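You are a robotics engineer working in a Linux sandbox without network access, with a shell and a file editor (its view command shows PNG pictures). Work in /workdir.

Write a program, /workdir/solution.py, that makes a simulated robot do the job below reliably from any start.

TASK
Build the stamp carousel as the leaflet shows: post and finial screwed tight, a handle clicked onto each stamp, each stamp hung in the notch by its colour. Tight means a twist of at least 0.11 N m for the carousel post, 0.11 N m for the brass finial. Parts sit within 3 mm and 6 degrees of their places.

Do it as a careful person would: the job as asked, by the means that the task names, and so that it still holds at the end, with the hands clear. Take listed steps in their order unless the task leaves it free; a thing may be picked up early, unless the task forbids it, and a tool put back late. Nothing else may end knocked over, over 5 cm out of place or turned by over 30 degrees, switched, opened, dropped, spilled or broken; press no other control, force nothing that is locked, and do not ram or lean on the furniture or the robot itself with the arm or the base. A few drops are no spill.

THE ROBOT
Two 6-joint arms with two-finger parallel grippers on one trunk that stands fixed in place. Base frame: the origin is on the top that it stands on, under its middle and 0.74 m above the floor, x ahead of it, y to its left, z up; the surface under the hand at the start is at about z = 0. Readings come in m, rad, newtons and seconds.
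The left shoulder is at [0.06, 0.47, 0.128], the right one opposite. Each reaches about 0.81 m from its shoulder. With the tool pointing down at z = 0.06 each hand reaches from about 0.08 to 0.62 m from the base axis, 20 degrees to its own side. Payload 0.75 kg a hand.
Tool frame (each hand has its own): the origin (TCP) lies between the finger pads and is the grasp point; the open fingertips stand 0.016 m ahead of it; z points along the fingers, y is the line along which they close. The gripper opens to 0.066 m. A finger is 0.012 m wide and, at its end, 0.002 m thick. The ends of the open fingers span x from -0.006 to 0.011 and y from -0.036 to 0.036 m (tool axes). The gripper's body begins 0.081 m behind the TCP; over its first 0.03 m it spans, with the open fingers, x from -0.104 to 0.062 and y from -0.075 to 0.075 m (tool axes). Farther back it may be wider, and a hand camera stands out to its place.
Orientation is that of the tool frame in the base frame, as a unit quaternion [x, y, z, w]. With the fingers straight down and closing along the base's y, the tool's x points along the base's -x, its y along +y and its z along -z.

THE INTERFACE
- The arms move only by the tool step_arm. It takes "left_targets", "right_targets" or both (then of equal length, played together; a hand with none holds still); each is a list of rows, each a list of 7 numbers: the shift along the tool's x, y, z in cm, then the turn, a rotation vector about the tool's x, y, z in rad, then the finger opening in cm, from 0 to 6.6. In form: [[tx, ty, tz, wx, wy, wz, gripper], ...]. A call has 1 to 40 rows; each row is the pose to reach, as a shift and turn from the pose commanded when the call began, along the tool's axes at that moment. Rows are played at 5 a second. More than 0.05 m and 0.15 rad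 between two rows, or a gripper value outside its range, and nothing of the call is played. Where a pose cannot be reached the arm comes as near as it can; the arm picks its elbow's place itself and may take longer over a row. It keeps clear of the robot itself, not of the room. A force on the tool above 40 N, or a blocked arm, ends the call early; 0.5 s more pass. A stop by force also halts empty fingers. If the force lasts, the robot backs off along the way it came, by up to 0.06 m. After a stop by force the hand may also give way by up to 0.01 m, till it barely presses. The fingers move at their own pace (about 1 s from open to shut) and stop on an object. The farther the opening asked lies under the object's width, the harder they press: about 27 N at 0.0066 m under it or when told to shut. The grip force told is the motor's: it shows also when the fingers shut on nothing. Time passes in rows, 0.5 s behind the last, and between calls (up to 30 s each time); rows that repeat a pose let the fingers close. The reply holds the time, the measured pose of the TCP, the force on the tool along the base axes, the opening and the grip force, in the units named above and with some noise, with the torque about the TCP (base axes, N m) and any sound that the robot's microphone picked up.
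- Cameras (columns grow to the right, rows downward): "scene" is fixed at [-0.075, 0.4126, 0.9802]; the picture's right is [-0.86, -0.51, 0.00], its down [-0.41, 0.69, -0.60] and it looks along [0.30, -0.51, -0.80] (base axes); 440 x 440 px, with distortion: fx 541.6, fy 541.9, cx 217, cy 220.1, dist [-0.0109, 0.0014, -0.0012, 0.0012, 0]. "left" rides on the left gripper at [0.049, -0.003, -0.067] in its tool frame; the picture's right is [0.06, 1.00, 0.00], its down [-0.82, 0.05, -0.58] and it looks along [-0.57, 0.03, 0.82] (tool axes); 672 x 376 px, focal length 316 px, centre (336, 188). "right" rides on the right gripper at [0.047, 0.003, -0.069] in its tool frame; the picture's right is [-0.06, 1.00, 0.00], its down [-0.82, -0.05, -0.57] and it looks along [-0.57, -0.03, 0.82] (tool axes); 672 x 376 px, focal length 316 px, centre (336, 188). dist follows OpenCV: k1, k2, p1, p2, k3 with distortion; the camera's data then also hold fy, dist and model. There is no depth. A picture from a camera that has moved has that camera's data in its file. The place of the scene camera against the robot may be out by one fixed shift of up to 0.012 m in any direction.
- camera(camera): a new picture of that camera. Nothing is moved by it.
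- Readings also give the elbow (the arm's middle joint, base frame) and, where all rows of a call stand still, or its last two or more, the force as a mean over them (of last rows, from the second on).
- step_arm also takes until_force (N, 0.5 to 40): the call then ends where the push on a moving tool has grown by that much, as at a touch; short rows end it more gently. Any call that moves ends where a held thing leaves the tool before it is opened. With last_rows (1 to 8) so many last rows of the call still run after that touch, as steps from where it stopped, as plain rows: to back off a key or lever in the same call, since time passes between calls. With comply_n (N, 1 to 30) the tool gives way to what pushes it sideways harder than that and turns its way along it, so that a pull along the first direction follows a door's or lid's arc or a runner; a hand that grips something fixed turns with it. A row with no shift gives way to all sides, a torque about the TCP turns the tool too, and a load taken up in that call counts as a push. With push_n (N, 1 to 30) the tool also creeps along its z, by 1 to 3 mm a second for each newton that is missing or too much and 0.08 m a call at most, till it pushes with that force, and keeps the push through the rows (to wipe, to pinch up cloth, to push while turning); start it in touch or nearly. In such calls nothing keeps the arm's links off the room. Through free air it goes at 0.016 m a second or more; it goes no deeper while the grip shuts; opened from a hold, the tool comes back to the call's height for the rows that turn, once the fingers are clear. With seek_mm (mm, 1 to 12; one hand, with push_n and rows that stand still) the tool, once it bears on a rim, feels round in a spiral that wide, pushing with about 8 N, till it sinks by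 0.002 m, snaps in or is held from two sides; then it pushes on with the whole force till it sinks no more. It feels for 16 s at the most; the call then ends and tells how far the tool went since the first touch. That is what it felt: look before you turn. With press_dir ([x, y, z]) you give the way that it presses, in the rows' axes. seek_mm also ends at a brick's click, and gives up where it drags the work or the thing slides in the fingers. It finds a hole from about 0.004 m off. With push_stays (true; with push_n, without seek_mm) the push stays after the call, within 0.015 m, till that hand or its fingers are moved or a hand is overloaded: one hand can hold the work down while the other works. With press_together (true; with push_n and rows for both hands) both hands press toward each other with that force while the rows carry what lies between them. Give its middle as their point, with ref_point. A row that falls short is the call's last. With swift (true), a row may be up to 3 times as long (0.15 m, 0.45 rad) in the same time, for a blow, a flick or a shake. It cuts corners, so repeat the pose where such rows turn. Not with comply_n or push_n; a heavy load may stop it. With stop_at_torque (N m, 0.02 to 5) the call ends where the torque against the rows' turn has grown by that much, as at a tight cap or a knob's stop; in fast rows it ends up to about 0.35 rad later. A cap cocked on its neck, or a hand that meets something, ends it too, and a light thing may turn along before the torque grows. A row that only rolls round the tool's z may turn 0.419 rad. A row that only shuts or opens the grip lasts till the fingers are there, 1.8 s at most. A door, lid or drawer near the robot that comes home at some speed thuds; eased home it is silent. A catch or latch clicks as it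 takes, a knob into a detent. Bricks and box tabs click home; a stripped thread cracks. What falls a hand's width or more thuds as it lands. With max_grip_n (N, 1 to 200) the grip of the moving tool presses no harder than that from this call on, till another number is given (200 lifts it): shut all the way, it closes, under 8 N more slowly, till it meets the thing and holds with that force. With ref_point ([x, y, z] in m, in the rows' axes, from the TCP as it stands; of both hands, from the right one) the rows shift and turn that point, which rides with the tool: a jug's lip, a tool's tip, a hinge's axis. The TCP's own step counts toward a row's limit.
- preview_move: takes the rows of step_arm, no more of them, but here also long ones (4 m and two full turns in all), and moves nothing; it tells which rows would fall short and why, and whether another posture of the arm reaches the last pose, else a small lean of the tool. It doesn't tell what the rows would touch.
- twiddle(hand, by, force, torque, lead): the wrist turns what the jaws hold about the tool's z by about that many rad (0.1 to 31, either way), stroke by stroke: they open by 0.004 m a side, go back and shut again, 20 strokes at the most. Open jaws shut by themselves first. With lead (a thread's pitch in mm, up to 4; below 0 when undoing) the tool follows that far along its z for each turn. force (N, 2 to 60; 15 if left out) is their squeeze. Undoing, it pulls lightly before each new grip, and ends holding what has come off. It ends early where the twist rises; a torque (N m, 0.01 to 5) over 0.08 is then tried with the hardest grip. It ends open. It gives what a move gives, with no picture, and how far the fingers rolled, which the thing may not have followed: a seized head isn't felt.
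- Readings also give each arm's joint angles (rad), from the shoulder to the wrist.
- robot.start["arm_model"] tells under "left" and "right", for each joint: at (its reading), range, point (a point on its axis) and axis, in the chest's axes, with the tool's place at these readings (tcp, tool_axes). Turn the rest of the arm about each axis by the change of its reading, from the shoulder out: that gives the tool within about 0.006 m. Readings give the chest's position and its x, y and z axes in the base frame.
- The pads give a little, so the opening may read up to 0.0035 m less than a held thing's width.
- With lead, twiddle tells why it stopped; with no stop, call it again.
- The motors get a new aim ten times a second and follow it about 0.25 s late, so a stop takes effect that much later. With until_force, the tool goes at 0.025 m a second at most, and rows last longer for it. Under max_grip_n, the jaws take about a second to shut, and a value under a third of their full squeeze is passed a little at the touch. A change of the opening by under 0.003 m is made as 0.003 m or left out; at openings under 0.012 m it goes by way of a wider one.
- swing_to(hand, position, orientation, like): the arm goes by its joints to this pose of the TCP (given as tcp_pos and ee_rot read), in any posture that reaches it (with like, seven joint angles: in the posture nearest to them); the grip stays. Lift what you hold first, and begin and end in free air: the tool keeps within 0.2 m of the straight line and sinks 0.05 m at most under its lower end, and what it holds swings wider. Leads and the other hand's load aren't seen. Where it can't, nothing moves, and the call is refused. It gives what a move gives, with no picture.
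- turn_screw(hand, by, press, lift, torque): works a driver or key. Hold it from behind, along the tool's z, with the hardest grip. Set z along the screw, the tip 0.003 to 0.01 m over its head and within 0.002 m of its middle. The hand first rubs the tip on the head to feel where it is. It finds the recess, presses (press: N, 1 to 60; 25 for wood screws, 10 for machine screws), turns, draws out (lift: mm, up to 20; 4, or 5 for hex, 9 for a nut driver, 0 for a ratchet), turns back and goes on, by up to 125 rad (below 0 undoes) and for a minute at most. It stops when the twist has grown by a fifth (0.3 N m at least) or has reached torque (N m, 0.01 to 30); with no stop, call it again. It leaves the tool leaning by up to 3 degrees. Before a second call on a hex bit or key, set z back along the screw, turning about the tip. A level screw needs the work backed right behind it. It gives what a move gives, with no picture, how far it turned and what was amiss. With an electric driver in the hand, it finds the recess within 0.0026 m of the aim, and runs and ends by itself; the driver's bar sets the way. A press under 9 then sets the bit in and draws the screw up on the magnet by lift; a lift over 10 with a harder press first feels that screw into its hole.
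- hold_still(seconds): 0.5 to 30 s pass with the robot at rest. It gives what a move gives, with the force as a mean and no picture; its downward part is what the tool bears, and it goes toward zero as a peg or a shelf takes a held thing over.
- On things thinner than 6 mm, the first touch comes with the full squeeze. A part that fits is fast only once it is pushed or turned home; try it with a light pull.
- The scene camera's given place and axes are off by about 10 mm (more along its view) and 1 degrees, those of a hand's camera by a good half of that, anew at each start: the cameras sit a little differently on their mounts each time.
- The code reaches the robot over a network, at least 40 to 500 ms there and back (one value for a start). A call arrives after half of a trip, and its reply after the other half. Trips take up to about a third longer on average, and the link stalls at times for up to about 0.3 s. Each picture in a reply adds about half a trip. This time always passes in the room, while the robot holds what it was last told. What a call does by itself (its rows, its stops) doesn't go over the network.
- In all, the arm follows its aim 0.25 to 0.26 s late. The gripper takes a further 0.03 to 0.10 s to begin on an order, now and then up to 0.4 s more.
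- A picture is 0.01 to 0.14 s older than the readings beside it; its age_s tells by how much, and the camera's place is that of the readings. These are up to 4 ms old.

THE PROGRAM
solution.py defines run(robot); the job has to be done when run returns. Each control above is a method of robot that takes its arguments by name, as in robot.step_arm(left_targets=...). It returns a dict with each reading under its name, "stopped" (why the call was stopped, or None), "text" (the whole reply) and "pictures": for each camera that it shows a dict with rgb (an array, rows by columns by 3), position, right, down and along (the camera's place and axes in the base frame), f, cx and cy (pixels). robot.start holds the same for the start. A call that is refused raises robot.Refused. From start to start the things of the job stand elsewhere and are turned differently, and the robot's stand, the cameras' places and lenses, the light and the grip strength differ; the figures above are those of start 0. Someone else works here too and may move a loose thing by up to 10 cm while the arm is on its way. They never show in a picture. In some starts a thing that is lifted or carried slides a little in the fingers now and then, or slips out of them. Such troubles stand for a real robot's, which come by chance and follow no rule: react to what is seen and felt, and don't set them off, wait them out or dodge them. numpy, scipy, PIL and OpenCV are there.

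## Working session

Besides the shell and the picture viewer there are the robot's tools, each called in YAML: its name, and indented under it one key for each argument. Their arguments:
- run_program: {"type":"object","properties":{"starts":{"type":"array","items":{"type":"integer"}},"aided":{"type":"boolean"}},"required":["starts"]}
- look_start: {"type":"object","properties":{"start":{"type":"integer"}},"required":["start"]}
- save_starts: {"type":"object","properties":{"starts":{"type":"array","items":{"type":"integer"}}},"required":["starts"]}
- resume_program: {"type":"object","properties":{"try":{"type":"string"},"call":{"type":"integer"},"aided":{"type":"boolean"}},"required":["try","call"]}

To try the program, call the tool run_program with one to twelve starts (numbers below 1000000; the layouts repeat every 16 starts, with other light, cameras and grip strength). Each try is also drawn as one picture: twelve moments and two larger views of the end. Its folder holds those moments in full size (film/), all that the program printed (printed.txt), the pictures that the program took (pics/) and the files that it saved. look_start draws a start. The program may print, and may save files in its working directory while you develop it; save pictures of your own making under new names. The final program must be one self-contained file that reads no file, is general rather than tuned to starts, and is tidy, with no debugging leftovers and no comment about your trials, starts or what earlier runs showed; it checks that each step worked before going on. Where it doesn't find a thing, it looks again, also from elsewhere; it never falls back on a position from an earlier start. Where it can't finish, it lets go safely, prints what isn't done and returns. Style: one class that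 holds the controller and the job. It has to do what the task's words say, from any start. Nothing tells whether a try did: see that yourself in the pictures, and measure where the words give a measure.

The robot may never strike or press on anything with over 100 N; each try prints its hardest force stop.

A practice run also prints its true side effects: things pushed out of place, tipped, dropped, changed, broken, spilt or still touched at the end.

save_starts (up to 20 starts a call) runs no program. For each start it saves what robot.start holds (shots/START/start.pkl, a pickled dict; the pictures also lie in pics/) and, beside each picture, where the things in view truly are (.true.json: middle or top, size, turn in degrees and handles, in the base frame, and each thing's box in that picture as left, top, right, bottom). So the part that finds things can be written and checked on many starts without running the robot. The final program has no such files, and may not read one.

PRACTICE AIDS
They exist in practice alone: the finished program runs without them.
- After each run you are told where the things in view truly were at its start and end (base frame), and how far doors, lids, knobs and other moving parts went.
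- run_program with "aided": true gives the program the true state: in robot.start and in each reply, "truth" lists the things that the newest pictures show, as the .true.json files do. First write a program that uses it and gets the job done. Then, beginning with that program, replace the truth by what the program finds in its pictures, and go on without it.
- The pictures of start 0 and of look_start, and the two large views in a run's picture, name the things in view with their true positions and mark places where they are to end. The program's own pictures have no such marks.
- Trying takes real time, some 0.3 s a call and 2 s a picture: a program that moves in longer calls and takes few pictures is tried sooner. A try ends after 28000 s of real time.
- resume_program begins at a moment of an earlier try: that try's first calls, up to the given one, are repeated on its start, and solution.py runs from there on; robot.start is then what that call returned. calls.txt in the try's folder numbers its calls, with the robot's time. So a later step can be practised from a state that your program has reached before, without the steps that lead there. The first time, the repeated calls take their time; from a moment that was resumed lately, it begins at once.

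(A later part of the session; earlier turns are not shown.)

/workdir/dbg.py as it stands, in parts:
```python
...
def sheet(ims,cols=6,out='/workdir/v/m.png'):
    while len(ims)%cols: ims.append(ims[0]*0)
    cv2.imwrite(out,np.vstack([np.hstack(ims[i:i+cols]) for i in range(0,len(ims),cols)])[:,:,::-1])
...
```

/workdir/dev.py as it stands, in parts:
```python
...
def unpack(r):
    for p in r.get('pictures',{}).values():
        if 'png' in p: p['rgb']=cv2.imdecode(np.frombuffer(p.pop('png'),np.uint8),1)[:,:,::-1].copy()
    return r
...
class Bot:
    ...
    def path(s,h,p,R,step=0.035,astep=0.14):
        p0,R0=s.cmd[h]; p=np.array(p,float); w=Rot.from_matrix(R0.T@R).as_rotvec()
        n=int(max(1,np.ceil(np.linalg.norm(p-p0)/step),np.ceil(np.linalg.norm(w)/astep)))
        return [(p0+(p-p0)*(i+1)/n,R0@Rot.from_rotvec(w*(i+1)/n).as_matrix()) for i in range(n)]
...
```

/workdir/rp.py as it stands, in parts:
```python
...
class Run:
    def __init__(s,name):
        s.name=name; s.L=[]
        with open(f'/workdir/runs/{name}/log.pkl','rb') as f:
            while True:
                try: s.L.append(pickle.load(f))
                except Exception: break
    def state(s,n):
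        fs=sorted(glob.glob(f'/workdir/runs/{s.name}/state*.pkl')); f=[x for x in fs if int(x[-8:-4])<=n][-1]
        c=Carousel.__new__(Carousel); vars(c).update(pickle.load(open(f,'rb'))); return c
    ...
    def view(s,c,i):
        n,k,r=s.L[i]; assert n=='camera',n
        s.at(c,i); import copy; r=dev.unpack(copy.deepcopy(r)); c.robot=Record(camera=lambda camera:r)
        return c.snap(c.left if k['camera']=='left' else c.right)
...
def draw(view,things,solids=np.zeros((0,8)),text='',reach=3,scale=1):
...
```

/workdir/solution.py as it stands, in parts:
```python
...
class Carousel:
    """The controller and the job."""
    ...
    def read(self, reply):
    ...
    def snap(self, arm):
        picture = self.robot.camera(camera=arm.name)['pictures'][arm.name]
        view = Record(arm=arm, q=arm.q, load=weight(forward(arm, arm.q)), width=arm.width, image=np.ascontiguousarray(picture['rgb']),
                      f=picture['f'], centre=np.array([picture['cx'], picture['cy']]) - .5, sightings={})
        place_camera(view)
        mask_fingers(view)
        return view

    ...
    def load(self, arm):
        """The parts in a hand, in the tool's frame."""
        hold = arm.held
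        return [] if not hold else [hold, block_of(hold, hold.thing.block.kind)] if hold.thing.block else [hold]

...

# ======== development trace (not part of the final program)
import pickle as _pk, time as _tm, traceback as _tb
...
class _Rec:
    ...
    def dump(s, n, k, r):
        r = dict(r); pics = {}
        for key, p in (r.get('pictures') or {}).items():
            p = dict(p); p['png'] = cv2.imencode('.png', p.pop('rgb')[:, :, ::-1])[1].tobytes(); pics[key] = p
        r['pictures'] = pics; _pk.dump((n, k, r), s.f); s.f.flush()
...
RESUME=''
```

View /workdir/v/m.png

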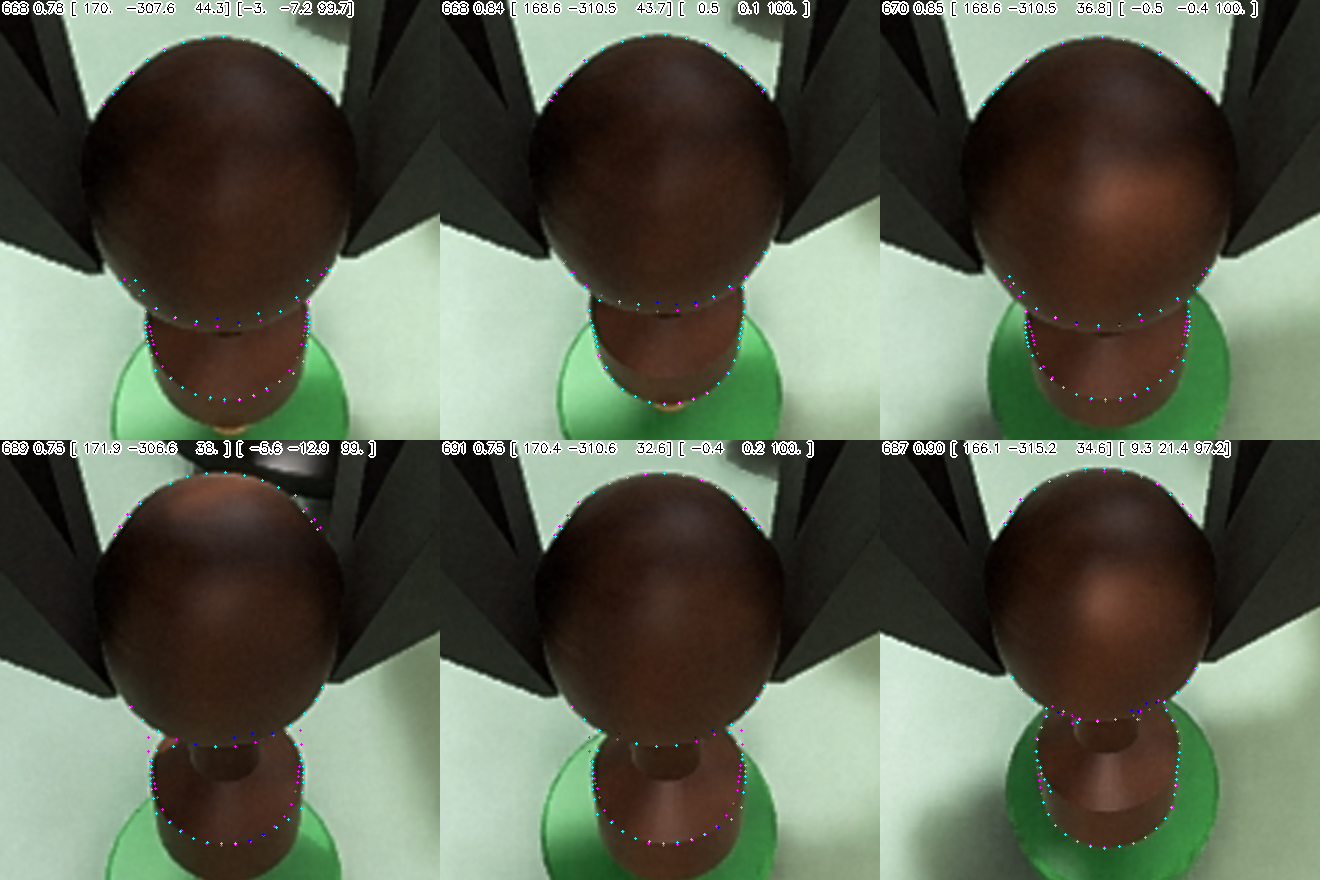

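```bash
cd /workdir; export OMP_NUM_THREADS=1 OPENBLAS_NUM_THREADS=1; cat > replay.py <<'E'
"""replay.py run : replays a run with its own solution.py and saves every measure_hold / spot case to /tmp/cases_<run>.pkl"""
import sys,pickle,copy,dev,types,numpy as np,os
name=sys.argv[1]; src=open(f'/workdir/runs/{name}/solution.py').read(); tail=src[src.index('SCRIPT='):] if 'SCRIPT=' in src else ''
src=src.split('# ======== development trace')[0]; M=types.ModuleType('old'); exec(src,M.__dict__); exec(tail.split('SCRIPT=',1)[0]+'' ,M.__dict__) if 0 else None
import re
SCRIPT=eval(re.findall(r'^SCRIPT=(.*)$',open(f'/workdir/runs/{name}/solution.py').read(),re.M)[-1]); RESUME=eval(re.findall(r'^RESUME=(.*)$',open(f'/workdir/runs/{name}/solution.py').read(),re.M)[-1])
class End(BaseException): pass
class Fake:
    class Refused(Exception): pass
    def __init__(s):
        s.f=open(f'/workdir/runs/{name}/log.pkl','rb'); s.n=0; s.truth=[]; s.start=dev.unpack(pickle.load(s.f)[2])
    def __getattr__(s,call):
        def f(**kw):
            try: n,k,r=pickle.load(s.f)
            except Exception: raise End()
            s.n+=1
            if n!=call: print('diverged at',s.n,n,call); raise End()
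            s.truth=r.get('truth') or s.truth
            return dev.unpack(r)
        return f
R=Fake(); c=M.Carousel(R); cases=[]
import cv2
def light(v):
    d={k:x for k,x in vars(v).items() if k not in('arm','image','free','sightings')}; d=copy.deepcopy(d); d['hand']=v.arm.name; d['png']=cv2.imencode('.png',v.image)[1]; d['freepng']=cv2.imencode('.png',v.free)[1]; return d
def plain(t): return t and M.Record(kind=t.kind,o=np.array(t.o),a=np.array(t.a))
mh=M.Carousel.measure_hold; sp=M.Carousel.spot
def measure_hold(self,view):
    h=view.arm.held; d=dict(what='hold',n=R.n,view=light(view),first=plain(h.first),last=plain(h),block=h.thing.block and h.thing.block.kind,truth=R.truth,things=[plain(t) for t in self.things],yaw=self.wheel_yaw)
    r=mh(self,view); d['result']=plain(r); cases.append(d); return r
def spot(self,view,thing):
    d=dict(what='spot',n=R.n,view=light(view),thing=plain(thing),held=[plain(h) for h in self.load(view.arm)],truth=R.truth,things=[plain(t) for t in self.things if t is not thing],yaw=self.wheel_yaw,result=None); cases.append(d)
    r=sp(self,view,thing); d['result']=plain(r); return r
M.Carousel.measure_hold=measure_hold; M.Carousel.spot=spot
try:
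    if RESUME: vars(c).update(pickle.load(open(RESUME,'rb'))); c.read(R.start); c.survey=lambda:None
    exec(SCRIPT,M.__dict__,dict(c=c))
except End: pass
pickle.dump(cases,open(f'/tmp/cases_{name}.pkl','wb')); print(name,R.n,len(cases))
E
(python3 replay.py 026_start0; python3 replay.py 026_start1) | grep -v Trying & (python3 replay.py 026_start2; python3 replay.py 026_start4) | grep -v Trying; wait; ls -la /tmp/cases*
```

```text
Not done: the red stamp, the yellow stamp, the green stamp, the blue stamp, the purple stamp, the pink stamp
026_start0 1156 308
Not done: the red stamp, the yellow stamp, the green stamp, the blue stamp, the purple stamp, the pink stamp
026_start1 527 98
Not done: the red stamp, the yellow stamp, the green stamp, the blue stamp, the purple stamp, the pink stamp
026_start2 972 303
Not done: the yellow stamp, the green stamp, the blue stamp, the purple stamp, the pink stamp
026_start4 1125 479
-rw-r--r-- 1 agent agent 100795621 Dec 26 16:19 /tmp/cases_026_start0.pkl
-rw-r--r-- 1 agent agent  35783495 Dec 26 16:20 /tmp/cases_026_start1.pkl
-rw-r--r-- 1 agent agent  86680920 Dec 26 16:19 /tmp/cases_026_start2.pkl
-rw-r--r-- 1 agent agent 159384377 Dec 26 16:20 /tmp/cases_026_start4.pkl
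```

```bash
cd /workdir; for s in 1 2 4; do echo == $s; grep "Trying\|TEXT\|Not done\|Traceback\|Error" runs/026_start$s/printed.txt | cut -c1-230 | uniq -c | head -48; done
```

```text
== 1
      1       #88 TEXT stopped in row 12 (right hand): the torque grew by the amount asked; the commanded pose is now the measured one
      1       #195 TEXT stopped in row 14 (right hand): the torque grew by the amount asked; the commanded pose is now the measured one
      1       #261 TEXT heard: snap
      3 Trying again: the wheel is not where it was
      2 Trying again: the handle is not where it was
      1       #378 TEXT stopped in row 3 (right hand): the force on the tool passed its limit at 40 N (the readings are from after the stop); the commanded pose is now the measured one
      1 Trying again: the right arm was stopped: stopped in row 3 (right hand): the force on the tool passed its limit at 40 N (the readings are from after the stop); the commanded pose is now the measured one
      1       #394 TEXT heard: thud
     12 Trying again: the fingers do not get down round the handle
      1 Not done: the red stamp, the yellow stamp, the green stamp, the blue stamp, the purple stamp, the pink stamp
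== 2
      1       #92 TEXT stopped in row 13 (right hand): the torque grew by the amount asked; the commanded pose is now the measured one
      1       #205 TEXT stopped in row 14 (right hand): the torque grew by the amount asked; the commanded pose is now the measured one
      1       #295 TEXT heard: snap
      1 Trying again: the wheel is not where it was
      2 Trying again: the wheel cannot be found
      2 Trying again: the handle is not where it was
      1       #482 TEXT heard: snap
      1 Trying again: the wheel is not where it was
      1 Trying again: the handle is not where it was
      1 Trying again: the handle has slipped out of the hand
      1 Trying again: the green is not where it was
      1 Trying again: the handle has been moved
      1 Trying again: the handle has slipped out of the hand
      1 Trying again: the handle is not where it was
      1       #592 TEXT heard: snap
      3 Trying again: the wheel is not where it was
      2 Trying again: the handle does not go onto the pink
      1 Trying again: the pink is not where it was
      1 Not done: the red stamp, the yellow stamp, the green stamp, the blue stamp, the purple stamp, the pink stamp
== 4
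      1       #88 TEXT stopped in row 12 (right hand): the torque grew by the amount asked; the commanded pose is now the measured one
      1       #279 TEXT heard: snap
      1 Trying again: the wheel is not where it was
      1 Trying again: the wheel cannot be found
      1 Trying again: the yellow has been moved
      2 Trying again: the handle does not go onto the yellow
      2 Trying again: the handle does not go onto the green
      1 Trying again: the green is not where it was
      1       #996 TEXT heard: thud
      1       #1026 TEXT heard: snap
      1 Trying again: the wheel is not where it was
      1 Trying again: the handle is not where it was
      1 Trying again: the fingers do not get down round the handle
      2 Trying again: the handle is not where it was
      1 Trying again: the handle has been moved
      3 Trying again: the fingers do not get down round the pink
      1 Not done: the yellow stamp, the green stamp, the blue stamp, the purple stamp, the pink stamp
```

```bash
cd /workdir; cat > lg.sh <<'E'
# lg.sh run a b [exclude regex]
awk -v a=$2 -v b=$3 '{n=$1; if (substr(n,1,1)=="#") {sub("#","",n); cur=n+0}; if (cur>=a && cur<=b) print}' runs/$1/printed.txt | grep -v "${4:-put }" | cut -c1-${W:-190}
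E
bash lg.sh 026_start1 330 415; python3 - <<'E'
from rp import *
R=Run('026_start1')
for i in range(372,400):
    n,k,r=R.L[i]
    if n!='camera':
        print(i,n,len(k.get('right_targets',[])),np.array(r['right_tcp_pos'])*1e3,np.degrees(r['right_joint angles']),r['right_contact_force'],r['right_grip_width'],r['stopped'] and r['stopped'][:20])
E
```

```text
        #330 t423 measure_hold  -> handle[ 204.8 -101.2   71. ]a[ 9.5 -9.3 99.1] in hand [ 1.  -0.   8.5] w23.3
        #332 t425 settle R [ 189.1 -120.3   53.3]  1.5 2 12.0 -> [ 17.7  10.2  58.2]
        #333 t426 lower R 48.3 -> 62.9
          #334 t427 press R 0 -> [ 208.6 -111.5  114.1] F[0.6, 0.1, -3.0]
        #336 t430 release R 40.0 -> handle[ 205.2 -111.2   60.7]a[ 5.5 -7.5 99.6]
          #337 t430 forget handle[ 205.2 -111.2    0. ]
Trying again: the handle is not where it was
#337 t430 recover 
#339 t432 add_stamp yellow[230.2  69.9  -0. ]
  #339 t432 make_stamp yellow[230.2  69.9  -0. ]
    #339 t432 relocate [handle[ 365.   110.7   10.2]a[-41.9 -90.7   4.8],handle[ 382.1    0.5    9.8]a[-49.7 -86.5   7. ],handle[531.8 -50.9  10.8]a[-46.9 -88.1   5.1],handle[ 396.9 -113.8  
      #339 t432 pick R handle[531.8 -50.9  10.8]a[-46.9 -88.1   5.1] lean-52 skew0 price1.2 c2.3 open40
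        #341 t439 spot  handle[531.1 -51.3  11.1]a[-47.3 -88.    4.7] -> handle[531.8 -52.   11. ]a[-49.6 -86.8   3.7]s0.99/1.0
        #342 t440 settle R [ 510.5 -100.7   52.2]  1.5 2 -> [ 0.  -0.3  0.8]
        #344 t442 settle R [506.6 -98.6  20.9]  1.5 2 12.0 -> [ 0.4 -1.2 -0.7]
        #345 t444 forget handle[531.1 -51.3  11.1]a[-47.3 -88.    4.7]
      #346 t445 set_down R True
        #348 t450 measure_hold  -> handle[ 187.7 -150.2   94.9]a[  6.7 -11.1  99.2] in hand [ 4.3 -0.1 12.3] w23.3
        #350 t452 settle R [ 188.8 -117.9   57.1]  1.5 2 12.0 -> [  1.9 -31.6  86.2]
        #352 t454 lower R 52.1 -> 88.9
          #353 t455 press R 0 -> [ 190.  -153.8  143. ] F[0.5, 2.1, -1.3]
        #355 t457 release R 40.0 -> handle[ 187.1 -154.2   86.6]a[ 7.1 -8.4 99.4]
          #356 t457 forget handle[ 187.1 -154.2    0. ]
Trying again: the handle is not where it was
#356 t457 recover 
#357 t458 add_stamp yellow[230.   69.8  -0. ]
  #357 t458 make_stamp yellow[230.   69.8  -0. ]
    #357 t458 relocate [handle[ 364.8  110.6   10.2]a[-41.9 -90.7   4.8],handle[ 382.     0.4    9.6]a[-49.7 -86.4   7.2],handle[ 396.6 -113.8    9.2]a[ 93.4  34.8   8.2]]
      #357 t458 pick R handle[ 382.     0.4    9.6]a[-49.7 -86.4   7.2] lean78 skew0 price0.0 c0.3 open40
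        #359 t468 spot  handle[ 381.8    0.1    9.6]a[-49.7 -86.5   7.1] -> handle[381.9  -0.2   8.9]a[-50.1 -86.2   7.2]s0.97/1.0
        #361 t470 settle R [363.5 -37.3  55. ]  1.5 2 -> [ 0.6 -1.9 -1.7]
        #363 t473 settle R [361.7 -36.3  21.8]  1.5 2 12.0 -> [ 1.  -0.8 -0.2]
        #364 t474 forget handle[ 381.8    0.1    9.6]a[-49.7 -86.5   7.1]
      #365 t475 set_down R False
        #367 t482 measure_hold  -> handle[ 115.7 -139.5   29.9]a[ 99.8   0.5   6. ] in hand [ 2.7  0.1  8.2] w23.0
        #368 t484 settle R [ 157.6 -139.9   23.9]  1.5 2 12.0 -> [ 0.2  0.5 -0.7]
        #369 t485 lower R 18.9 -> 0.9
          #370 t486 press R 0 -> [ 157.4 -139.2   19.7] F[-0.7, 1.9, -0.6]
        #372 t488 release R 40.0 -> handle[ 115.7 -139.8    8.3]a[ 99.8   0.2   6.9]
        #373 t488 spot  handle[ 116.2 -139.2   10.1]a[ 99.9   0.3   5.3] -> handle[ 115.7 -139.2    8.7]a[ 99.8   0.3   5.7]s0.96/1.0
    #373 t488 relocate [handle[ 364.7  110.4   10.1]a[-41.9 -90.7   4.9],handle[ 116.2 -139.2   10.1]a[ 99.9   0.3   5.3],handle[ 396.3 -114.1    9.2]a[ 93.4  34.8   8.4]]
      #373 t488 pick R handle[ 116.2 -139.2   10.1]a[ 99.9   0.3   5.3] lean52 skew0 price0.0 c0.3 open40
        #375 t494 spot  handle[ 116.2 -139.3    9.6]a[ 99.8   0.3   5.8] -> handle[ 116.1 -139.3    9. ]a[ 99.8   0.4   6.4]s0.87/1.0
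        #376 t495 settle R [ 162.1 -139.2   51.9]  1.5 2 -> [ 0.6 -0.8  0.6]
      #378 TEXT stopped in row 3 (right hand): the force on the tool passed its limit at 40 N (the readings are from after the stop); the commanded pose is now the measured one
Trying again: the right arm was stopped: stopped in row 3 (right hand): the force on the tool passed its limit at 40 N (the readings are from after the stop); the commanded pose is now the m
#378 t498 add_stamp green[316.8  77.1  -0.1]
  #378 t498 make_stamp green[316.8  77.1  -0.1]
    #378 t498 relocate [green[316.8  77.1  -0.1]]
      #378 t498 pick R green[316.8  77.1  -0.1] lean15 skew0 price0.0 c0.3 open50
        #380 t501 spot  green[317.   78.   -0.2] -> green[317.2  78.2  -1.4]s0.91/1.0
        #382 t504 settle R [ 312.3   76.4   58.3]  1.5 2 -> [ 0.6  0.5  1.4]
        #384 t506 settle R [ 312.3   76.4   19.3]  1.5 2 12.0 -> [ 1.1 -0.5 -1.5]
        #385 t508 forget green[317.   78.   -0.2]
      #386 t509 set_down R True
        #388 t514 measure_hold  -> green[ 204.5 -104.3  244.4] in hand [ 2.2  0.   8.7] w34.3
        #390 t516 settle R [ 155.6 -214.3   22.3]  1.5 2 12.0 -> [  37.2   86.6  216.3]
        #392 t518 lower R 17.3 -> 219.1
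          #393 t519 press R 0 -> [ 192.5 -130.3  242. ] F[0.5, 1.8, -2.1]
      #394 TEXT heard: thud
        #395 t521 release R 50.0 -> green[ 196.6 -127.7  217. ]a[ 2.5 -2.3 99.9]
          #396 t521 forget green[ 196.6 -127.7    0. ]
        #396 t521 spot  green[ 200.6 -380.7    0. ] -> green[ 200.6 -380.5   -0.1]s0.99/1.0
    #396 t521 relocate [handle[ 111.5 -121.9   15.1]a[ 97.6  13.6  16.9],handle[ 364.8  111.1   10.3]a[-41.8 -90.7   4.6],handle[ 116.  -138.9    9.6]a[ 99.8   0.4   5.8],handle[ 208.6 -163.
      #396 t521 pick L handle[ 364.8  111.1   10.3]a[-41.8 -90.7   4.6] lean-52 skew0 price0.0 c0.5 open40
        #399 t536 spot  handle[ 367.4  111.1   10.5]a[-35.9 -93.2   4.6] -> handle[ 367.3  111.     9.6]a[-35.8 -93.2   4.9]s0.93/1.0
        #401 t538 settle L [ 346.9   64.3   51.7]  1.5 2 -> [ 0.7 -0.9  1.4]
        #402 t538 spot  handle[ 367.5  111.3   10.7]a[-35.7 -93.3   3.8] -> handle[ 367.7  111.3   10.3]a[-35.7 -93.3   3.7]s0.95/1.0
        #403 t539 settle L [ 347.2   64.5   51.7]  1.5 2 -> [-0.1  0.1  0.7]
        #405 t542 settle L [ 349.    63.6   17.9]  1.5 2 12.0 -> [-0.6 -0.1 -0.1]
        #406 t543 forget handle[ 367.5  111.3   10.7]a[-35.7 -93.3   3.8]
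      #407 t544 set_down L True
        #409 t550 measure_hold  -> handle[ 113.7 -216.3   20.4] in hand [ 2.9 -0.1  9.9] w23.0
        #411 t552 settle L [ 118.1 -209.9   54.6]  1.5 2 12.0 -> [-0.8 -0.5  1.1]
        #412 t554 lower L 49.6 -> 0.2
          #413 t554 press L 0 -> [ 117.6 -209.8   49.8] F[0.2, -1.2, -1.2]
        #415 t557 release L 40.0 -> handle[ 115.1 -214.7   -1.8]
372 step_arm 4 [ 157.6 -141.2   55.9] [  70.5    7.6    0.   115.3    5.9   59.6 -115.1] [-1.6, 0.3, -3.2] 0.0401 None
374 step_arm 5 [ 173.5 -143.5   64.4] [  56.2   18.2    0.   104.8   26.2   80.2 -136.6] [-3.0, -4.1, 0.6] 0.0401 None
376 step_arm 3 [ 161.9 -144.5   47.9] [  57.8   18.7    0.   107.6   26.7   76.3 -137. ] [0.7, 0.8, 2.7] 0.0401 None
377 step_arm 4 [ 161.6 -137.2   31.9] [  58.3   20.3    0.   108.3   27.7   72.3 -138.3] [-2.4, -3.6, 30.7] 0.0401 None
378 step_arm 3 [ 162.3 -136.7   31.7] [  58.3   20.3    0.   108.3   27.6   72.  -138.6] [-0.6, 0.0, 6.6] 0.0401 stopped in row 3 (ri
379 step_arm 13 [304.4  74.4  74.2] [  70.3   48.3    0.    45.1  -14.    77.5 -130.1] [0.3, 1.8, 2.6] 0.0499 None
381 step_arm 2 [310.6  76.6  55.1] [  69.8   50.1    0.    45.3  -14.    75.3 -130.1] [0.2, 1.7, 2.2] 0.0499 None
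382 step_arm 2 [311.   77.8  59. ] [  69.8   50.1    0.    44.7  -14.    75.7 -130.2] [0.7, 1.0, -2.9] 0.0499 None
383 step_arm 5 [311.   75.4  14.3] [  69.8   51.7    0.    50.1  -14.6   69.2 -128.6] [-1.1, -3.0, 2.8] 0.0499 None
384 step_arm 2 [311.3  76.5  16.6] [  69.8   51.9    0.    49.3  -14.6   69.7 -129. ] [-4.1, -9.9, 0.1] 0.0499 None
385 step_arm 1 [310.8  76.8  16.2] [  69.8   52.     0.    49.2  -14.4   69.8 -129. ] [-1.1, -4.3, 2.1] 0.0343 None
386 step_arm 4 [310.2  77.4  40.3] [  69.9   51.1    0.    46.2  -14.    73.7 -129.9] [-0.3, 0.4, -2.4] 0.0343 None
387 step_arm 24 [ 202.5 -103.8  264.1] [  76.6    3.8    0.    79.9  -15.7   92.7 -109.7] [1.9, 6.7, 2.4] 0.0343 None
389 step_arm 24 [ 200.1 -113.4  257.2] [  76.7    1.1    0.    84.7  -15.8   89.8 -107.9] [0.9, 4.7, 2.5] 0.0343 None
390 step_arm 23 [ 195.1 -127.7  239.5] [  76.9   -2.2    0.    92.   -15.7   85.5 -105.4] [1.9, 5.3, 1.6] 0.0343 None
391 step_arm 2 [ 195.  -127.8  237.3] [  76.9   -2.3    0.    92.5  -15.7   85.1 -105.4] [0.4, 5.0, 2.6] 0.0343 None
392 step_arm 2 [ 195.  -127.9  237.3] [  76.9   -2.3    0.    92.6  -15.7   85.  -105.4] [1.1, 5.1, 2.0] 0.0343 None
393 step_arm 1 [ 194.7 -130.1  242.8] [  76.7   -3.2    0.    92.6  -15.5   85.1 -105.8] [0.5, 1.8, -2.1] 0.0343 None
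394 step_arm 1 [ 194.5 -130.9  243.3] [  76.7   -3.3    0.    92.5  -15.4   85.4 -105.7] [0.4, -0.2, -2.4] 0.0502 None
395 step_arm 4 [ 196.7 -136.   291.8] [  76.1   -3.7    0.    83.7  -15.3   93.4 -107.9] [-0.5, -0.6, -3.0] 0.0502 None
397 step_arm 24 [ 300.8 -426.7  240.8] [ 11.4 -21.4   0.  109.3  -1.5  92.5  -0.5] [3.7, 1.0, 1.7] 0.0502 None
398 step_arm 0 [ 300.3 -426.8  240.5] [ 11.4 -21.5   0.  109.4  -1.4  92.5  -0.5] [3.6, 0.8, 1.3] 0.0502 None
```

```bash
cd /workdir; python3 - <<'E'
from rp import *
R=Run('026_start1')
for i in (329,331,387,389):
    n,k,r=R.L[i]; print(i,[l for l in r['text'].split('\n') if not l.startswith('truth')]); print(np.array(k['right_targets'])[[0,-1]])
print([(t['name'],t['centre']) for t in R.L[375][2]['truth']])
c=R.state(339)
ims=[draw(R.view(c,i),[],text=str(i)) for i in (330,348,375,388)]
sheet(ims,2)
E
sed -n 325,335p runs/026_start1/calls.txt | cut -c1-300
```

```text
329 ['clock: 423.0', 'left_tcp_pos: [0.2969, 0.4011, 0.2407]', 'left_ee_rot: [0.174, 0.985, -0.002, 0.0]', 'left_contact_force: [-0.1, 0.6, 0.9]', 'left_torque: [-0.01, -0.01, -0.02]', 'left_grip_width: 0.066', 'left_gripper_force: 0.1', 'left_joint angles: [0.281, -0.37, 0.0, 1.902, 0.003, 1.609, -0.07]', 'left_elbow: [0.0091, 0.4847, 0.4289]', 'right_tcp_pos: [0.2094, -0.1007, 0.1221]', 'right_ee_rot: [0.536, 0.787, -0.188, 0.242]', 'right_contact_force: [2.3, 7.2, -0.4]', 'right_torque: [0.14, -0.05, 0.05]', 'right_grip_width: 0.0233', 'right_gripper_force: 32.3', 'right_joint angles: [1.339, 0.529, 0.0, 1.286, -0.319, 1.862, 2.527]', 'right_elbow: [0.107, -0.2732, 0.3572]', "right hand out of reach, approached as far as the arm can: row 18 (row 18: the arm would meet the robot's body; short by 0.007 m and 0.035 rad)", "right joints allow a turn about the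 tool's z of: [0.524, -5.585]", 'chest position: [0.0001, -0.0, 0.1281]', 'chest axes: [[1.0, 0.0, 0.0], [0.0, 1.0, 0.0], [0.0, 0.0, 1.0]]']
[[ -1.5  -0.2  -1.7   0.   -0.    0.    0. ]
 [ 28.   -0.1 -19.9   1.3   0.    1.4   0. ]]
331 ['clock: 424.3', 'left_tcp_pos: [0.2969, 0.4011, 0.2407]', 'left_ee_rot: [0.174, 0.985, -0.002, 0.0]', 'left_contact_force: [-1.2, 0.1, 0.2]', 'left_torque: [-0.01, 0.04, 0.03]', 'left_grip_width: 0.066', 'left_gripper_force: 0.0', 'left_joint angles: [0.281, -0.37, 0.0, 1.902, 0.003, 1.609, -0.07]', 'left_elbow: [0.0091, 0.4847, 0.4289]', 'right_tcp_pos: [0.2078, -0.1069, 0.1146]', 'right_ee_rot: [0.55, 0.773, -0.193, 0.25]', 'right_contact_force: [2.0, 6.7, -0.6]', 'right_torque: [-0.13, 0.08, -0.08]', 'right_grip_width: 0.0233', 'right_gripper_force: 33.0', 'right_joint angles: [1.339, 0.527, 0.0, 1.323, -0.319, 1.85, 2.574]', 'right_elbow: [0.107, -0.2732, 0.3572]', "right hand out of reach, approached as far as the arm can: row 2 (row 2: the arm would meet the robot's body; short by 0.006 m and 0.017 rad)", "right joints allow a turn about the tool's z of: [0.349, -5.585]", 'chest position: [0.0001, -0.0, 0.1281]', 'chest axes: [[1.0, 0.0, 0.0], [0.0, 1.0, 0.0], [0.0, 0.0, 1.0]]']
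[[ 0.1 -0.1  0.6  0.  -0.   0.   0. ]
 [ 2.7 -1.9  6.   0.  -0.1  0.1  0. ]]
387 ['clock: 513.5', 'left_tcp_pos: [0.2969, 0.4011, 0.2407]', 'left_ee_rot: [0.174, 0.985, -0.002, 0.0]', 'left_contact_force: [0.5, -0.1, 0.2]', 'left_torque: [-0.02, 0.02, 0.0]', 'left_grip_width: 0.066', 'left_gripper_force: 0.1', 'left_joint angles: [0.281, -0.37, 0.0, 1.902, 0.003, 1.609, -0.07]', 'left_elbow: [0.0091, 0.4847, 0.4289]', 'right_tcp_pos: [0.2025, -0.1038, 0.2641]', 'right_ee_rot: [0.989, 0.044, 0.139, 0.009]', 'right_contact_force: [1.9, 6.7, 2.4]', 'right_torque: [-0.14, 0.07, -0.03]', 'right_grip_width: 0.0343', 'right_gripper_force: 33.3', 'right_joint angles: [1.337, 0.066, 0.0, 1.395, -0.274, 1.618, -1.915]', 'right_elbow: [0.078, -0.393, 0.4232]', "right hand out of reach, approached as far as the arm can: row 13 (row 13: the arm would meet the robot's body; short by 0.017 m and 0.035 rad)", "right joints allow a turn about the tool's z of: [4.887, -1.047]", 'chest position: [0.0001, -0.0, 0.1281]', 'chest axes: [[1.0, 0.0, 0.0], [0.0, 1.0, 0.0], [0.0, 0.0, 1.0]]', 'stops so far: 1, the hardest at 40 N']
[[  0.7   0.4  -3.3  -0.    0.    0.    0. ]
 [-25.4  21.5  -4.8  -0.2  -0.    0.4   0. ]]
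389 ['clock: 514.8', 'left_tcp_pos: [0.2969, 0.4011, 0.2407]', 'left_ee_rot: [0.174, 0.985, -0.002, 0.0]', 'left_contact_force: [0.0, 0.0, -0.5]', 'left_torque: [0.0, 0.0, 0.02]', 'left_grip_width: 0.066', 'left_gripper_force: 0.1', 'left_joint angles: [0.281, -0.37, 0.0, 1.902, 0.003, 1.609, -0.07]', 'left_elbow: [0.0091, 0.4847, 0.4289]', 'right_tcp_pos: [0.2001, -0.1134, 0.2572]', 'right_ee_rot: [0.989, 0.035, 0.142, 0.0]', 'right_contact_force: [0.9, 4.7, 2.5]', 'right_torque: [-0.11, 0.06, 0.0]', 'right_grip_width: 0.0343', 'right_gripper_force: 32.7', 'right_joint angles: [1.339, 0.019, 0.0, 1.478, -0.276, 1.567, -1.883]', 'right_elbow: [0.0751, -0.4068, 0.427]', "right hand out of reach, approached as far as the arm can: row 2 (row 2: the arm would meet the robot's body; short by 0.006 m and 0.0 rad)", "right joints allow a turn about the tool's z of: [4.887, -1.047]", 'chest position: [0.0001, -0.0, 0.1281]', 'chest axes: [[1.0, 0.0, 0.0], [0.0, 1.0, 0.0], [0.0, 0.0, 1.0]]', 'stops so far: 1, the hardest at 40 N']
[[ -0.3   0.7   0.2   0.    0.    0.    0. ]
 [-12.3  10.   22.   -0.    0.    0.2   0. ]]
[('carousel foot', [0.341, -0.21, 0.019]), ('carousel wheel', [0.341, -0.21, 0.108]), ('red stamp block', [0.269, -0.141, 0.015]), ('yellow stamp block', [0.228, 0.069, 0.015]), ('green stamp block', [0.315, 0.077, 0.015]), ('blue stamp block', [0.602, 0.069, 0.015]), ('purple stamp block', [0.203, -0.052, 0.015]), ('pink stamp block', [0.265, -0.103, 0.015]), ('carousel post', [0.341, -0.21, 0.079]), ('brass finial', [0.341, -0.21, 0.134]), ('stamp handle', [0.351, 0.085, 0.012]), ('stamp handle', [0.142, -0.141, 0.011]), ('stamp handle', [0.421, -0.105, 0.011]), ('stamp handle', [0.182, -0.106, 0.012]), ('stamp handle', [0.269, -0.141, 0.047]), ('stamp handle',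 [0.225, -0.145, 0.012])]
325 415.2 s step_arm
326 416.3 s step_arm
327 417.3 s step_arm
328 418.7 s step_arm
329 423.0 s step_arm
330 423.1 s camera
331 424.3 s step_arm
332 425.3 s step_arm
333 426.3 s step_arm
334 427.1 s step_arm
335 428.1 s step_arm
```

View /workdir/v/m.png

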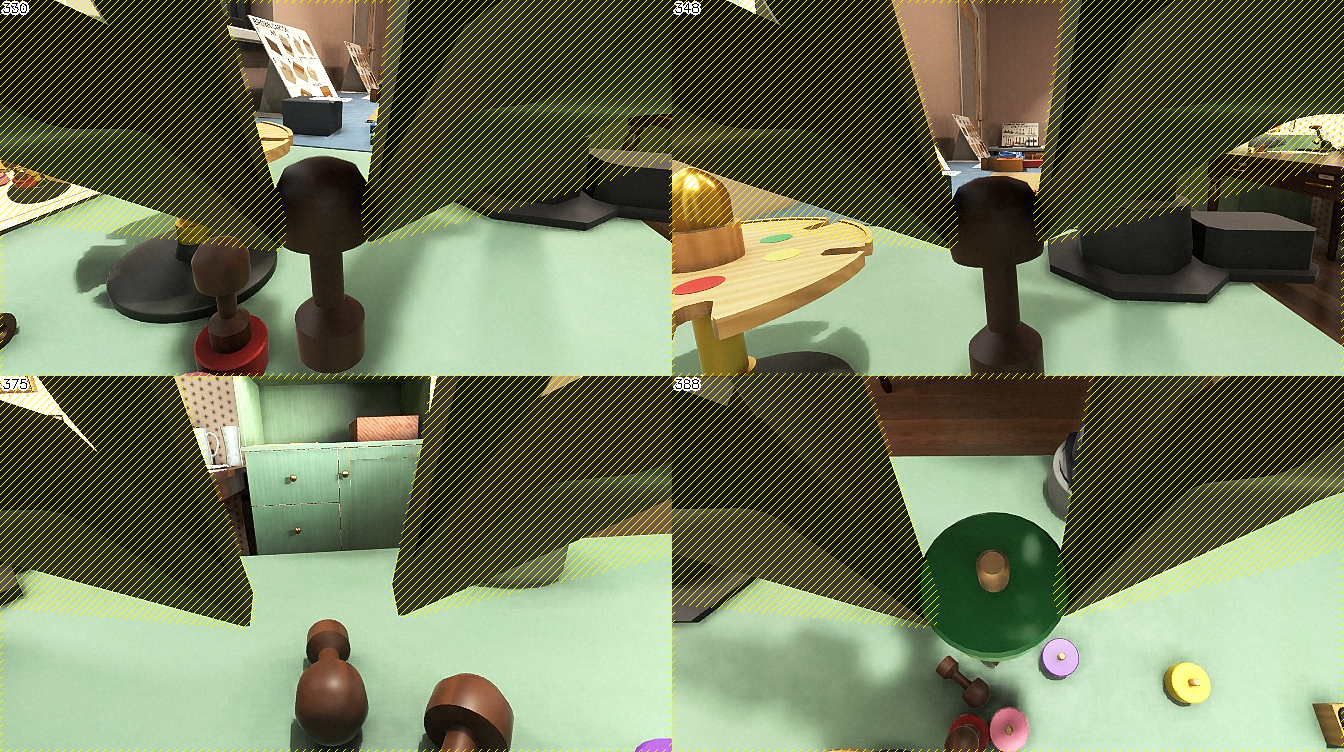

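View /workdir/runs/026_start1/film.png

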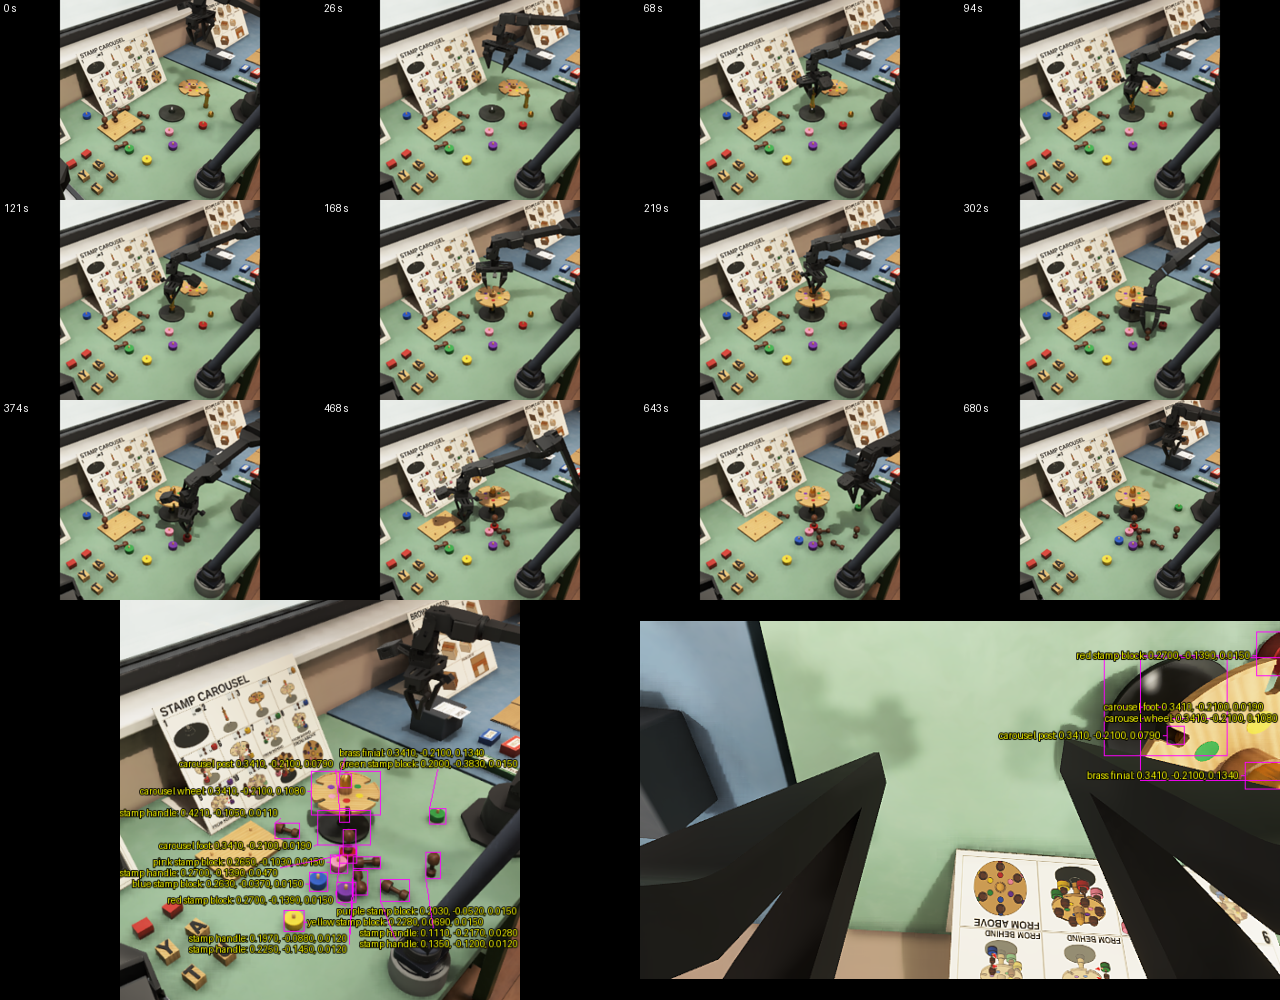

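```bash
cd /workdir; python3 - <<'E'
from rp import *
import glob,os
for d in sorted(glob.glob('runs/02[3-6]*')):
    if not os.path.exists(d+'/log.pkl'): continue
    R=Run(os.path.basename(d)); mx={'left':[],'right':[]}; shown=0
    for i,(n,k,r) in enumerate(R.L):
        if not isinstance(r,dict) or 'text' not in r: continue
        for h in mx: mx[h].append(r[h+'_joint angles'][0])
        for l in r['text'].split('\n'):
            if 'out of reach' in l and n!='camera':
                h=l.split()[0]; shown+=1
                if shown<14 or shown%5==0: print(d[5:],i,h,np.array(r[h+'_tcp_pos'])*1e3,np.degrees(r[h+'_joint angles'])[[0,1,3,4,5,6]],l.split('(')[-1][:90])
    print(d,{h:(min(v),max(v)) for h,v in mx.items()})
print(R.L[0][2]['arm_model']['right']['range'],R.L[0][2]['arm_model']['left']['range'])
E
```

```text
Traceback (most recent call last):
  File "<stdin>", line 8, in <module>
KeyError: 'left_joint angles'
```

```bash
cd /workdir; python3 - <<'E'
from rp import *
import glob,os
for d in sorted(glob.glob('runs/02[3-6]*')):
    if not os.path.exists(d+'/log.pkl'): continue
    R=Run(os.path.basename(d)); mx={'left':[],'right':[]}; shown=0
    for i,(n,k,r) in enumerate(R.L):
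        if not isinstance(r,dict) or 'left_joint angles' not in r: continue
        for h in mx: mx[h].append(r[h+'_joint angles'][0])
        for l in r['text'].split('\n'):
            if 'out of reach' in l and n!='camera':
                h=l.split()[0]; shown+=1
                if shown<5 or shown%6==0: print(d[5:],i,h,np.array(r[h+'_tcp_pos'])*1e3,np.degrees(r[h+'_joint angles'])[[0,1,3,4,5,6]],l.split('(')[-1][:90])
    print(d,{h:(min(v),max(v)) for h,v in mx.items()})
print(R.L[0][2]['arm_model']['right']['range'],R.L[0][2]['arm_model']['left']['range'])
E
```

```text
runs/023_start0 {'left': (0.003, 0.003), 'right': (1.264, 1.267)}
runs/024_start0 {'left': (0.002, 1.131), 'right': (0.201, 1.138)}
runs/024_start1 {'left': (0.003, 1.133), 'right': (0.204, 1.134)}
runs/024_start10 {'left': (0.279, 1.136), 'right': (0.202, 1.134)}
runs/024_start11 {'left': (0.283, 1.133), 'right': (0.208, 1.136)}
runs/024_start2 {'left': (0.288, 1.134), 'right': (0.176, 1.136)}
runs/024_start3 {'left': (0.279, 1.134), 'right': (0.204, 1.133)}
runs/024_start4 {'left': (0.284, 1.136), 'right': (0.206, 1.134)}
runs/024_start5 {'left': (0.283, 1.131), 'right': (0.208, 1.134)}
runs/024_start6 {'left': (0.281, 1.131), 'right': (0.204, 1.136)}
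runs/024_start7 {'left': (0.281, 1.134), 'right': (0.204, 1.136)}
runs/024_start8 {'left': (0.002, 1.138), 'right': (0.161, 1.134)}
runs/024_start9 {'left': (0.281, 1.136), 'right': (0.206, 1.134)}
runs/025_start0 {'left': (0.002, 1.133), 'right': (0.208, 1.136)}
runs/026_start0 {'left': (0.002, 1.276), 'right': (-0.061, 1.319)}
026_start1 329 right [ 209.4 -100.7  122.1] [ 76.7  30.3  73.7 -18.3 106.7 144.8] row 18: the arm would meet the robot's body; short by 0.007 m and 0.035 rad)
026_start1 331 right [ 207.8 -106.9  114.6] [ 76.7  30.2  75.8 -18.3 106.  147.5] row 2: the arm would meet the robot's body; short by 0.006 m and 0.017 rad)
026_start1 332 right [ 208.3 -108.8  112. ] [ 76.7  30.2  76.5 -18.5 105.7 149. ] row 2: the arm would meet the robot's body; short by 0.01 m and 0.017 rad)
026_start1 347 right [ 192.  -147.8  149.9] [ 76.7  27.1  78.6 -18.  117.6 154.7] row 21: the arm would meet the robot's body; short by 0.023 m and 0.122 rad)
026_start1 350 right [ 192.1 -148.3  144.1] [ 76.7  27.9  78.9 -18.1 117.4 154.8] row 2: the arm would meet the robot's body; short by 0.012 m and 0.017 rad)
026_start1 420 right [ 127.9 -215.6  110.9] [ 76.5 -13.2 127.5  -2.1  65.6  -3.2] row 1: the arm would meet the robot's body; short by 0.012 m and 0.017 rad)
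026_start1 429 right [ 128.2 -214.1  152.5] [ 76.8 -16.5 122.1  -2.3  73.3  -3. ] row 1: the arm would meet the robot's body; short by 0.015 m and 0.0 rad)
026_start1 438 right [ 128.4 -211.3  168. ] [ 76.9 -18.  120.4  -2.4  74.6  -3.3] row 2: the arm would meet the robot's body; short by 0.006 m and 0.0 rad)
026_start1 464 right [ 128.3 -216.6  107.4] [ 76.7 -12.9 127.9  -2.6  65.3  -1. ] row 1: the arm would meet the robot's body; short by 0.008 m and 0.017 rad)
026_start1 472 right [ 128.6 -211.7  123.1] [ 76.9 -14.6 126.3  -2.6  66.6  -0.7] row 2: the arm would meet the robot's body; short by 0.011 m and 0.0 rad)
026_start1 481 right [ 128.6 -211.1  149.5] [ 76.9 -17.1 123.2  -2.4  70.7  -1. ] row 1: the arm would meet the robot's body; short by 0.02 m and 0.017 rad)
026_start1 491 right [ 127.1 -210.3  162.3] [ 77.4 -17.9 121.5  -2.6  73.1  -1.2] row 2: the arm would meet the robot's body; short by 0.021 m and 0.017 rad)
026_start1 500 right [ 124.2 -210.8  142.2] [ 77.7 -16.6 124.2  -2.4  69.6  -3.8] row 1: the arm would meet the robot's body; short by 0.011 m and 0.017 rad)
026_start1 507 right [ 123.9 -210.7  109.1] [ 77.7 -13.8 128.4  -2.4  63.2  -4.6] row 2: the arm would meet the robot's body; short by 0.01 m and 0.017 rad)
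026_start1 516 right [ 121.6 -211.1   91.1] [ 78.2 -11.7 130.2  -2.5  60.1  -6.3] row 2: the arm would meet the robot's body; short by 0.007 m and 0.0 rad)
026_start1 526 right [ 121.1 -210.9  113.3] [ 78.3 -13.9 127.7  -2.4  64.6  -6. ] row 1: the arm would meet the robot's body; short by 0.005 m and 0.0 rad)
runs/026_start1 {'left': (0.003, 1.323), 'right': (0.087, 1.367)}
026_start2 401 right [ 197.3 -137.6  115.2] [ 76.7  17.7  92.6 -16.5  92.4 131.3] row 17: the arm would meet the robot's body; short by 0.015 m and 0.07 rad)
026_start2 403 right [ 196.7 -140.3  115.2] [ 76.7  17.5  93.1 -16.6  92.6 132.3] row 1: the arm would meet the robot's body; short by 0.006 m and 0.035 rad)
026_start2 404 right [ 196.8 -140.3  115.4] [ 76.7  17.5  93.1 -16.7  92.6 132.4] row 1: the arm would meet the robot's body; short by 0.008 m and 0.052 rad)
026_start2 420 right [193.1 -79.3  53.3] [ 76.5  22.   95.1 -11.8  70.3 150.2] row 10: the arm would meet the robot's body; short by 0.008 m and 0.052 rad)
026_start2 423 right [193.  -80.6  53.4] [ 76.6  21.9  95.1 -12.   70.7 150.1] row 1: the arm would meet the robot's body; short by 0.009 m and 0.105 rad)
runs/026_start2 {'left': (0.265, 1.225), 'right': (0.14, 1.342)}
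026_start4 131 right [ 186.4 -370.9   37.5] [ 37.2 -22.1 151.8   0.9  53.8  76.9] row 3: the arm would meet the robot's body; short by 0.008 m and 0.0 rad)
026_start4 395 right [ 343.  -305.9  154.1] [ 23.5  28.9  78.9  13.2 125.2  15.1] 1 is at the shoulder); short by 0.005 m and 0.017 rad)
026_start4 414 right [155.7 -41.4 197.2] [76.8 18.8 70.5  1.5 94.7 49.9] row 15: the arm would meet the robot's body; short by 0.018 m and 0.0 rad)
026_start4 432 right [143.1 -31.   92.6] [76.9 24.8 81.7  5.4 79.7 49.4] row 1: the arm would meet the robot's body; short by 0.008 m and 0.017 rad)
026_start4 471 right [142.5 -27.5  78.3] [77.2 26.  82.5  5.2 77.3 49.1] row 1: the arm would meet the robot's body; short by 0.024 m and 0.035 rad)
026_start4 1059 right [ 395.2 -204.7  168.1] [ 39.3  39.4  48.   -2.4 125.6  -1.6] 1 is at the shoulder); short by 0.008 m and 0.035 rad)
026_start4 1105 right [294.6 133.7  68.4] [  76.7   52.    44.4  -29.8   63.8 -112.7] row 2: the arm would meet the robot's body; short by 0.008 m and 0.035 rad)
026_start4 1114 right [288.5 147.7  45.8] [  76.9   51.7   50.1  -30.8   53.7 -123.3] row 2: the arm would meet the robot's body; short by 0.005 m and 0.017 rad)
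026_start4 1124 right [285.4 149.4  36.7] [  77.    52.3   50.6  -30.5   52.4 -126.5] row 1: the arm would meet the robot's body; short by 0.014 m and 0.017 rad)
runs/026_start4 {'left': (0.272, 1.276), 'right': (0.199, 1.349)}
[[-3.05433, 3.05433], [-1.81514, 1.22173], [0.0, 0.0], [0.03491, 3.10669], [-3.05433, 3.05433], [-1.8326, 2.19911], [-3.05433, 3.05433]] [[-3.05433, 3.05433], [-1.81514, 1.22173], [0.0, 0.0], [0.03491, 3.10669], [-3.05433, 3.05433], [-1.8326, 2.19911], [-3.05433, 3.05433]]
```

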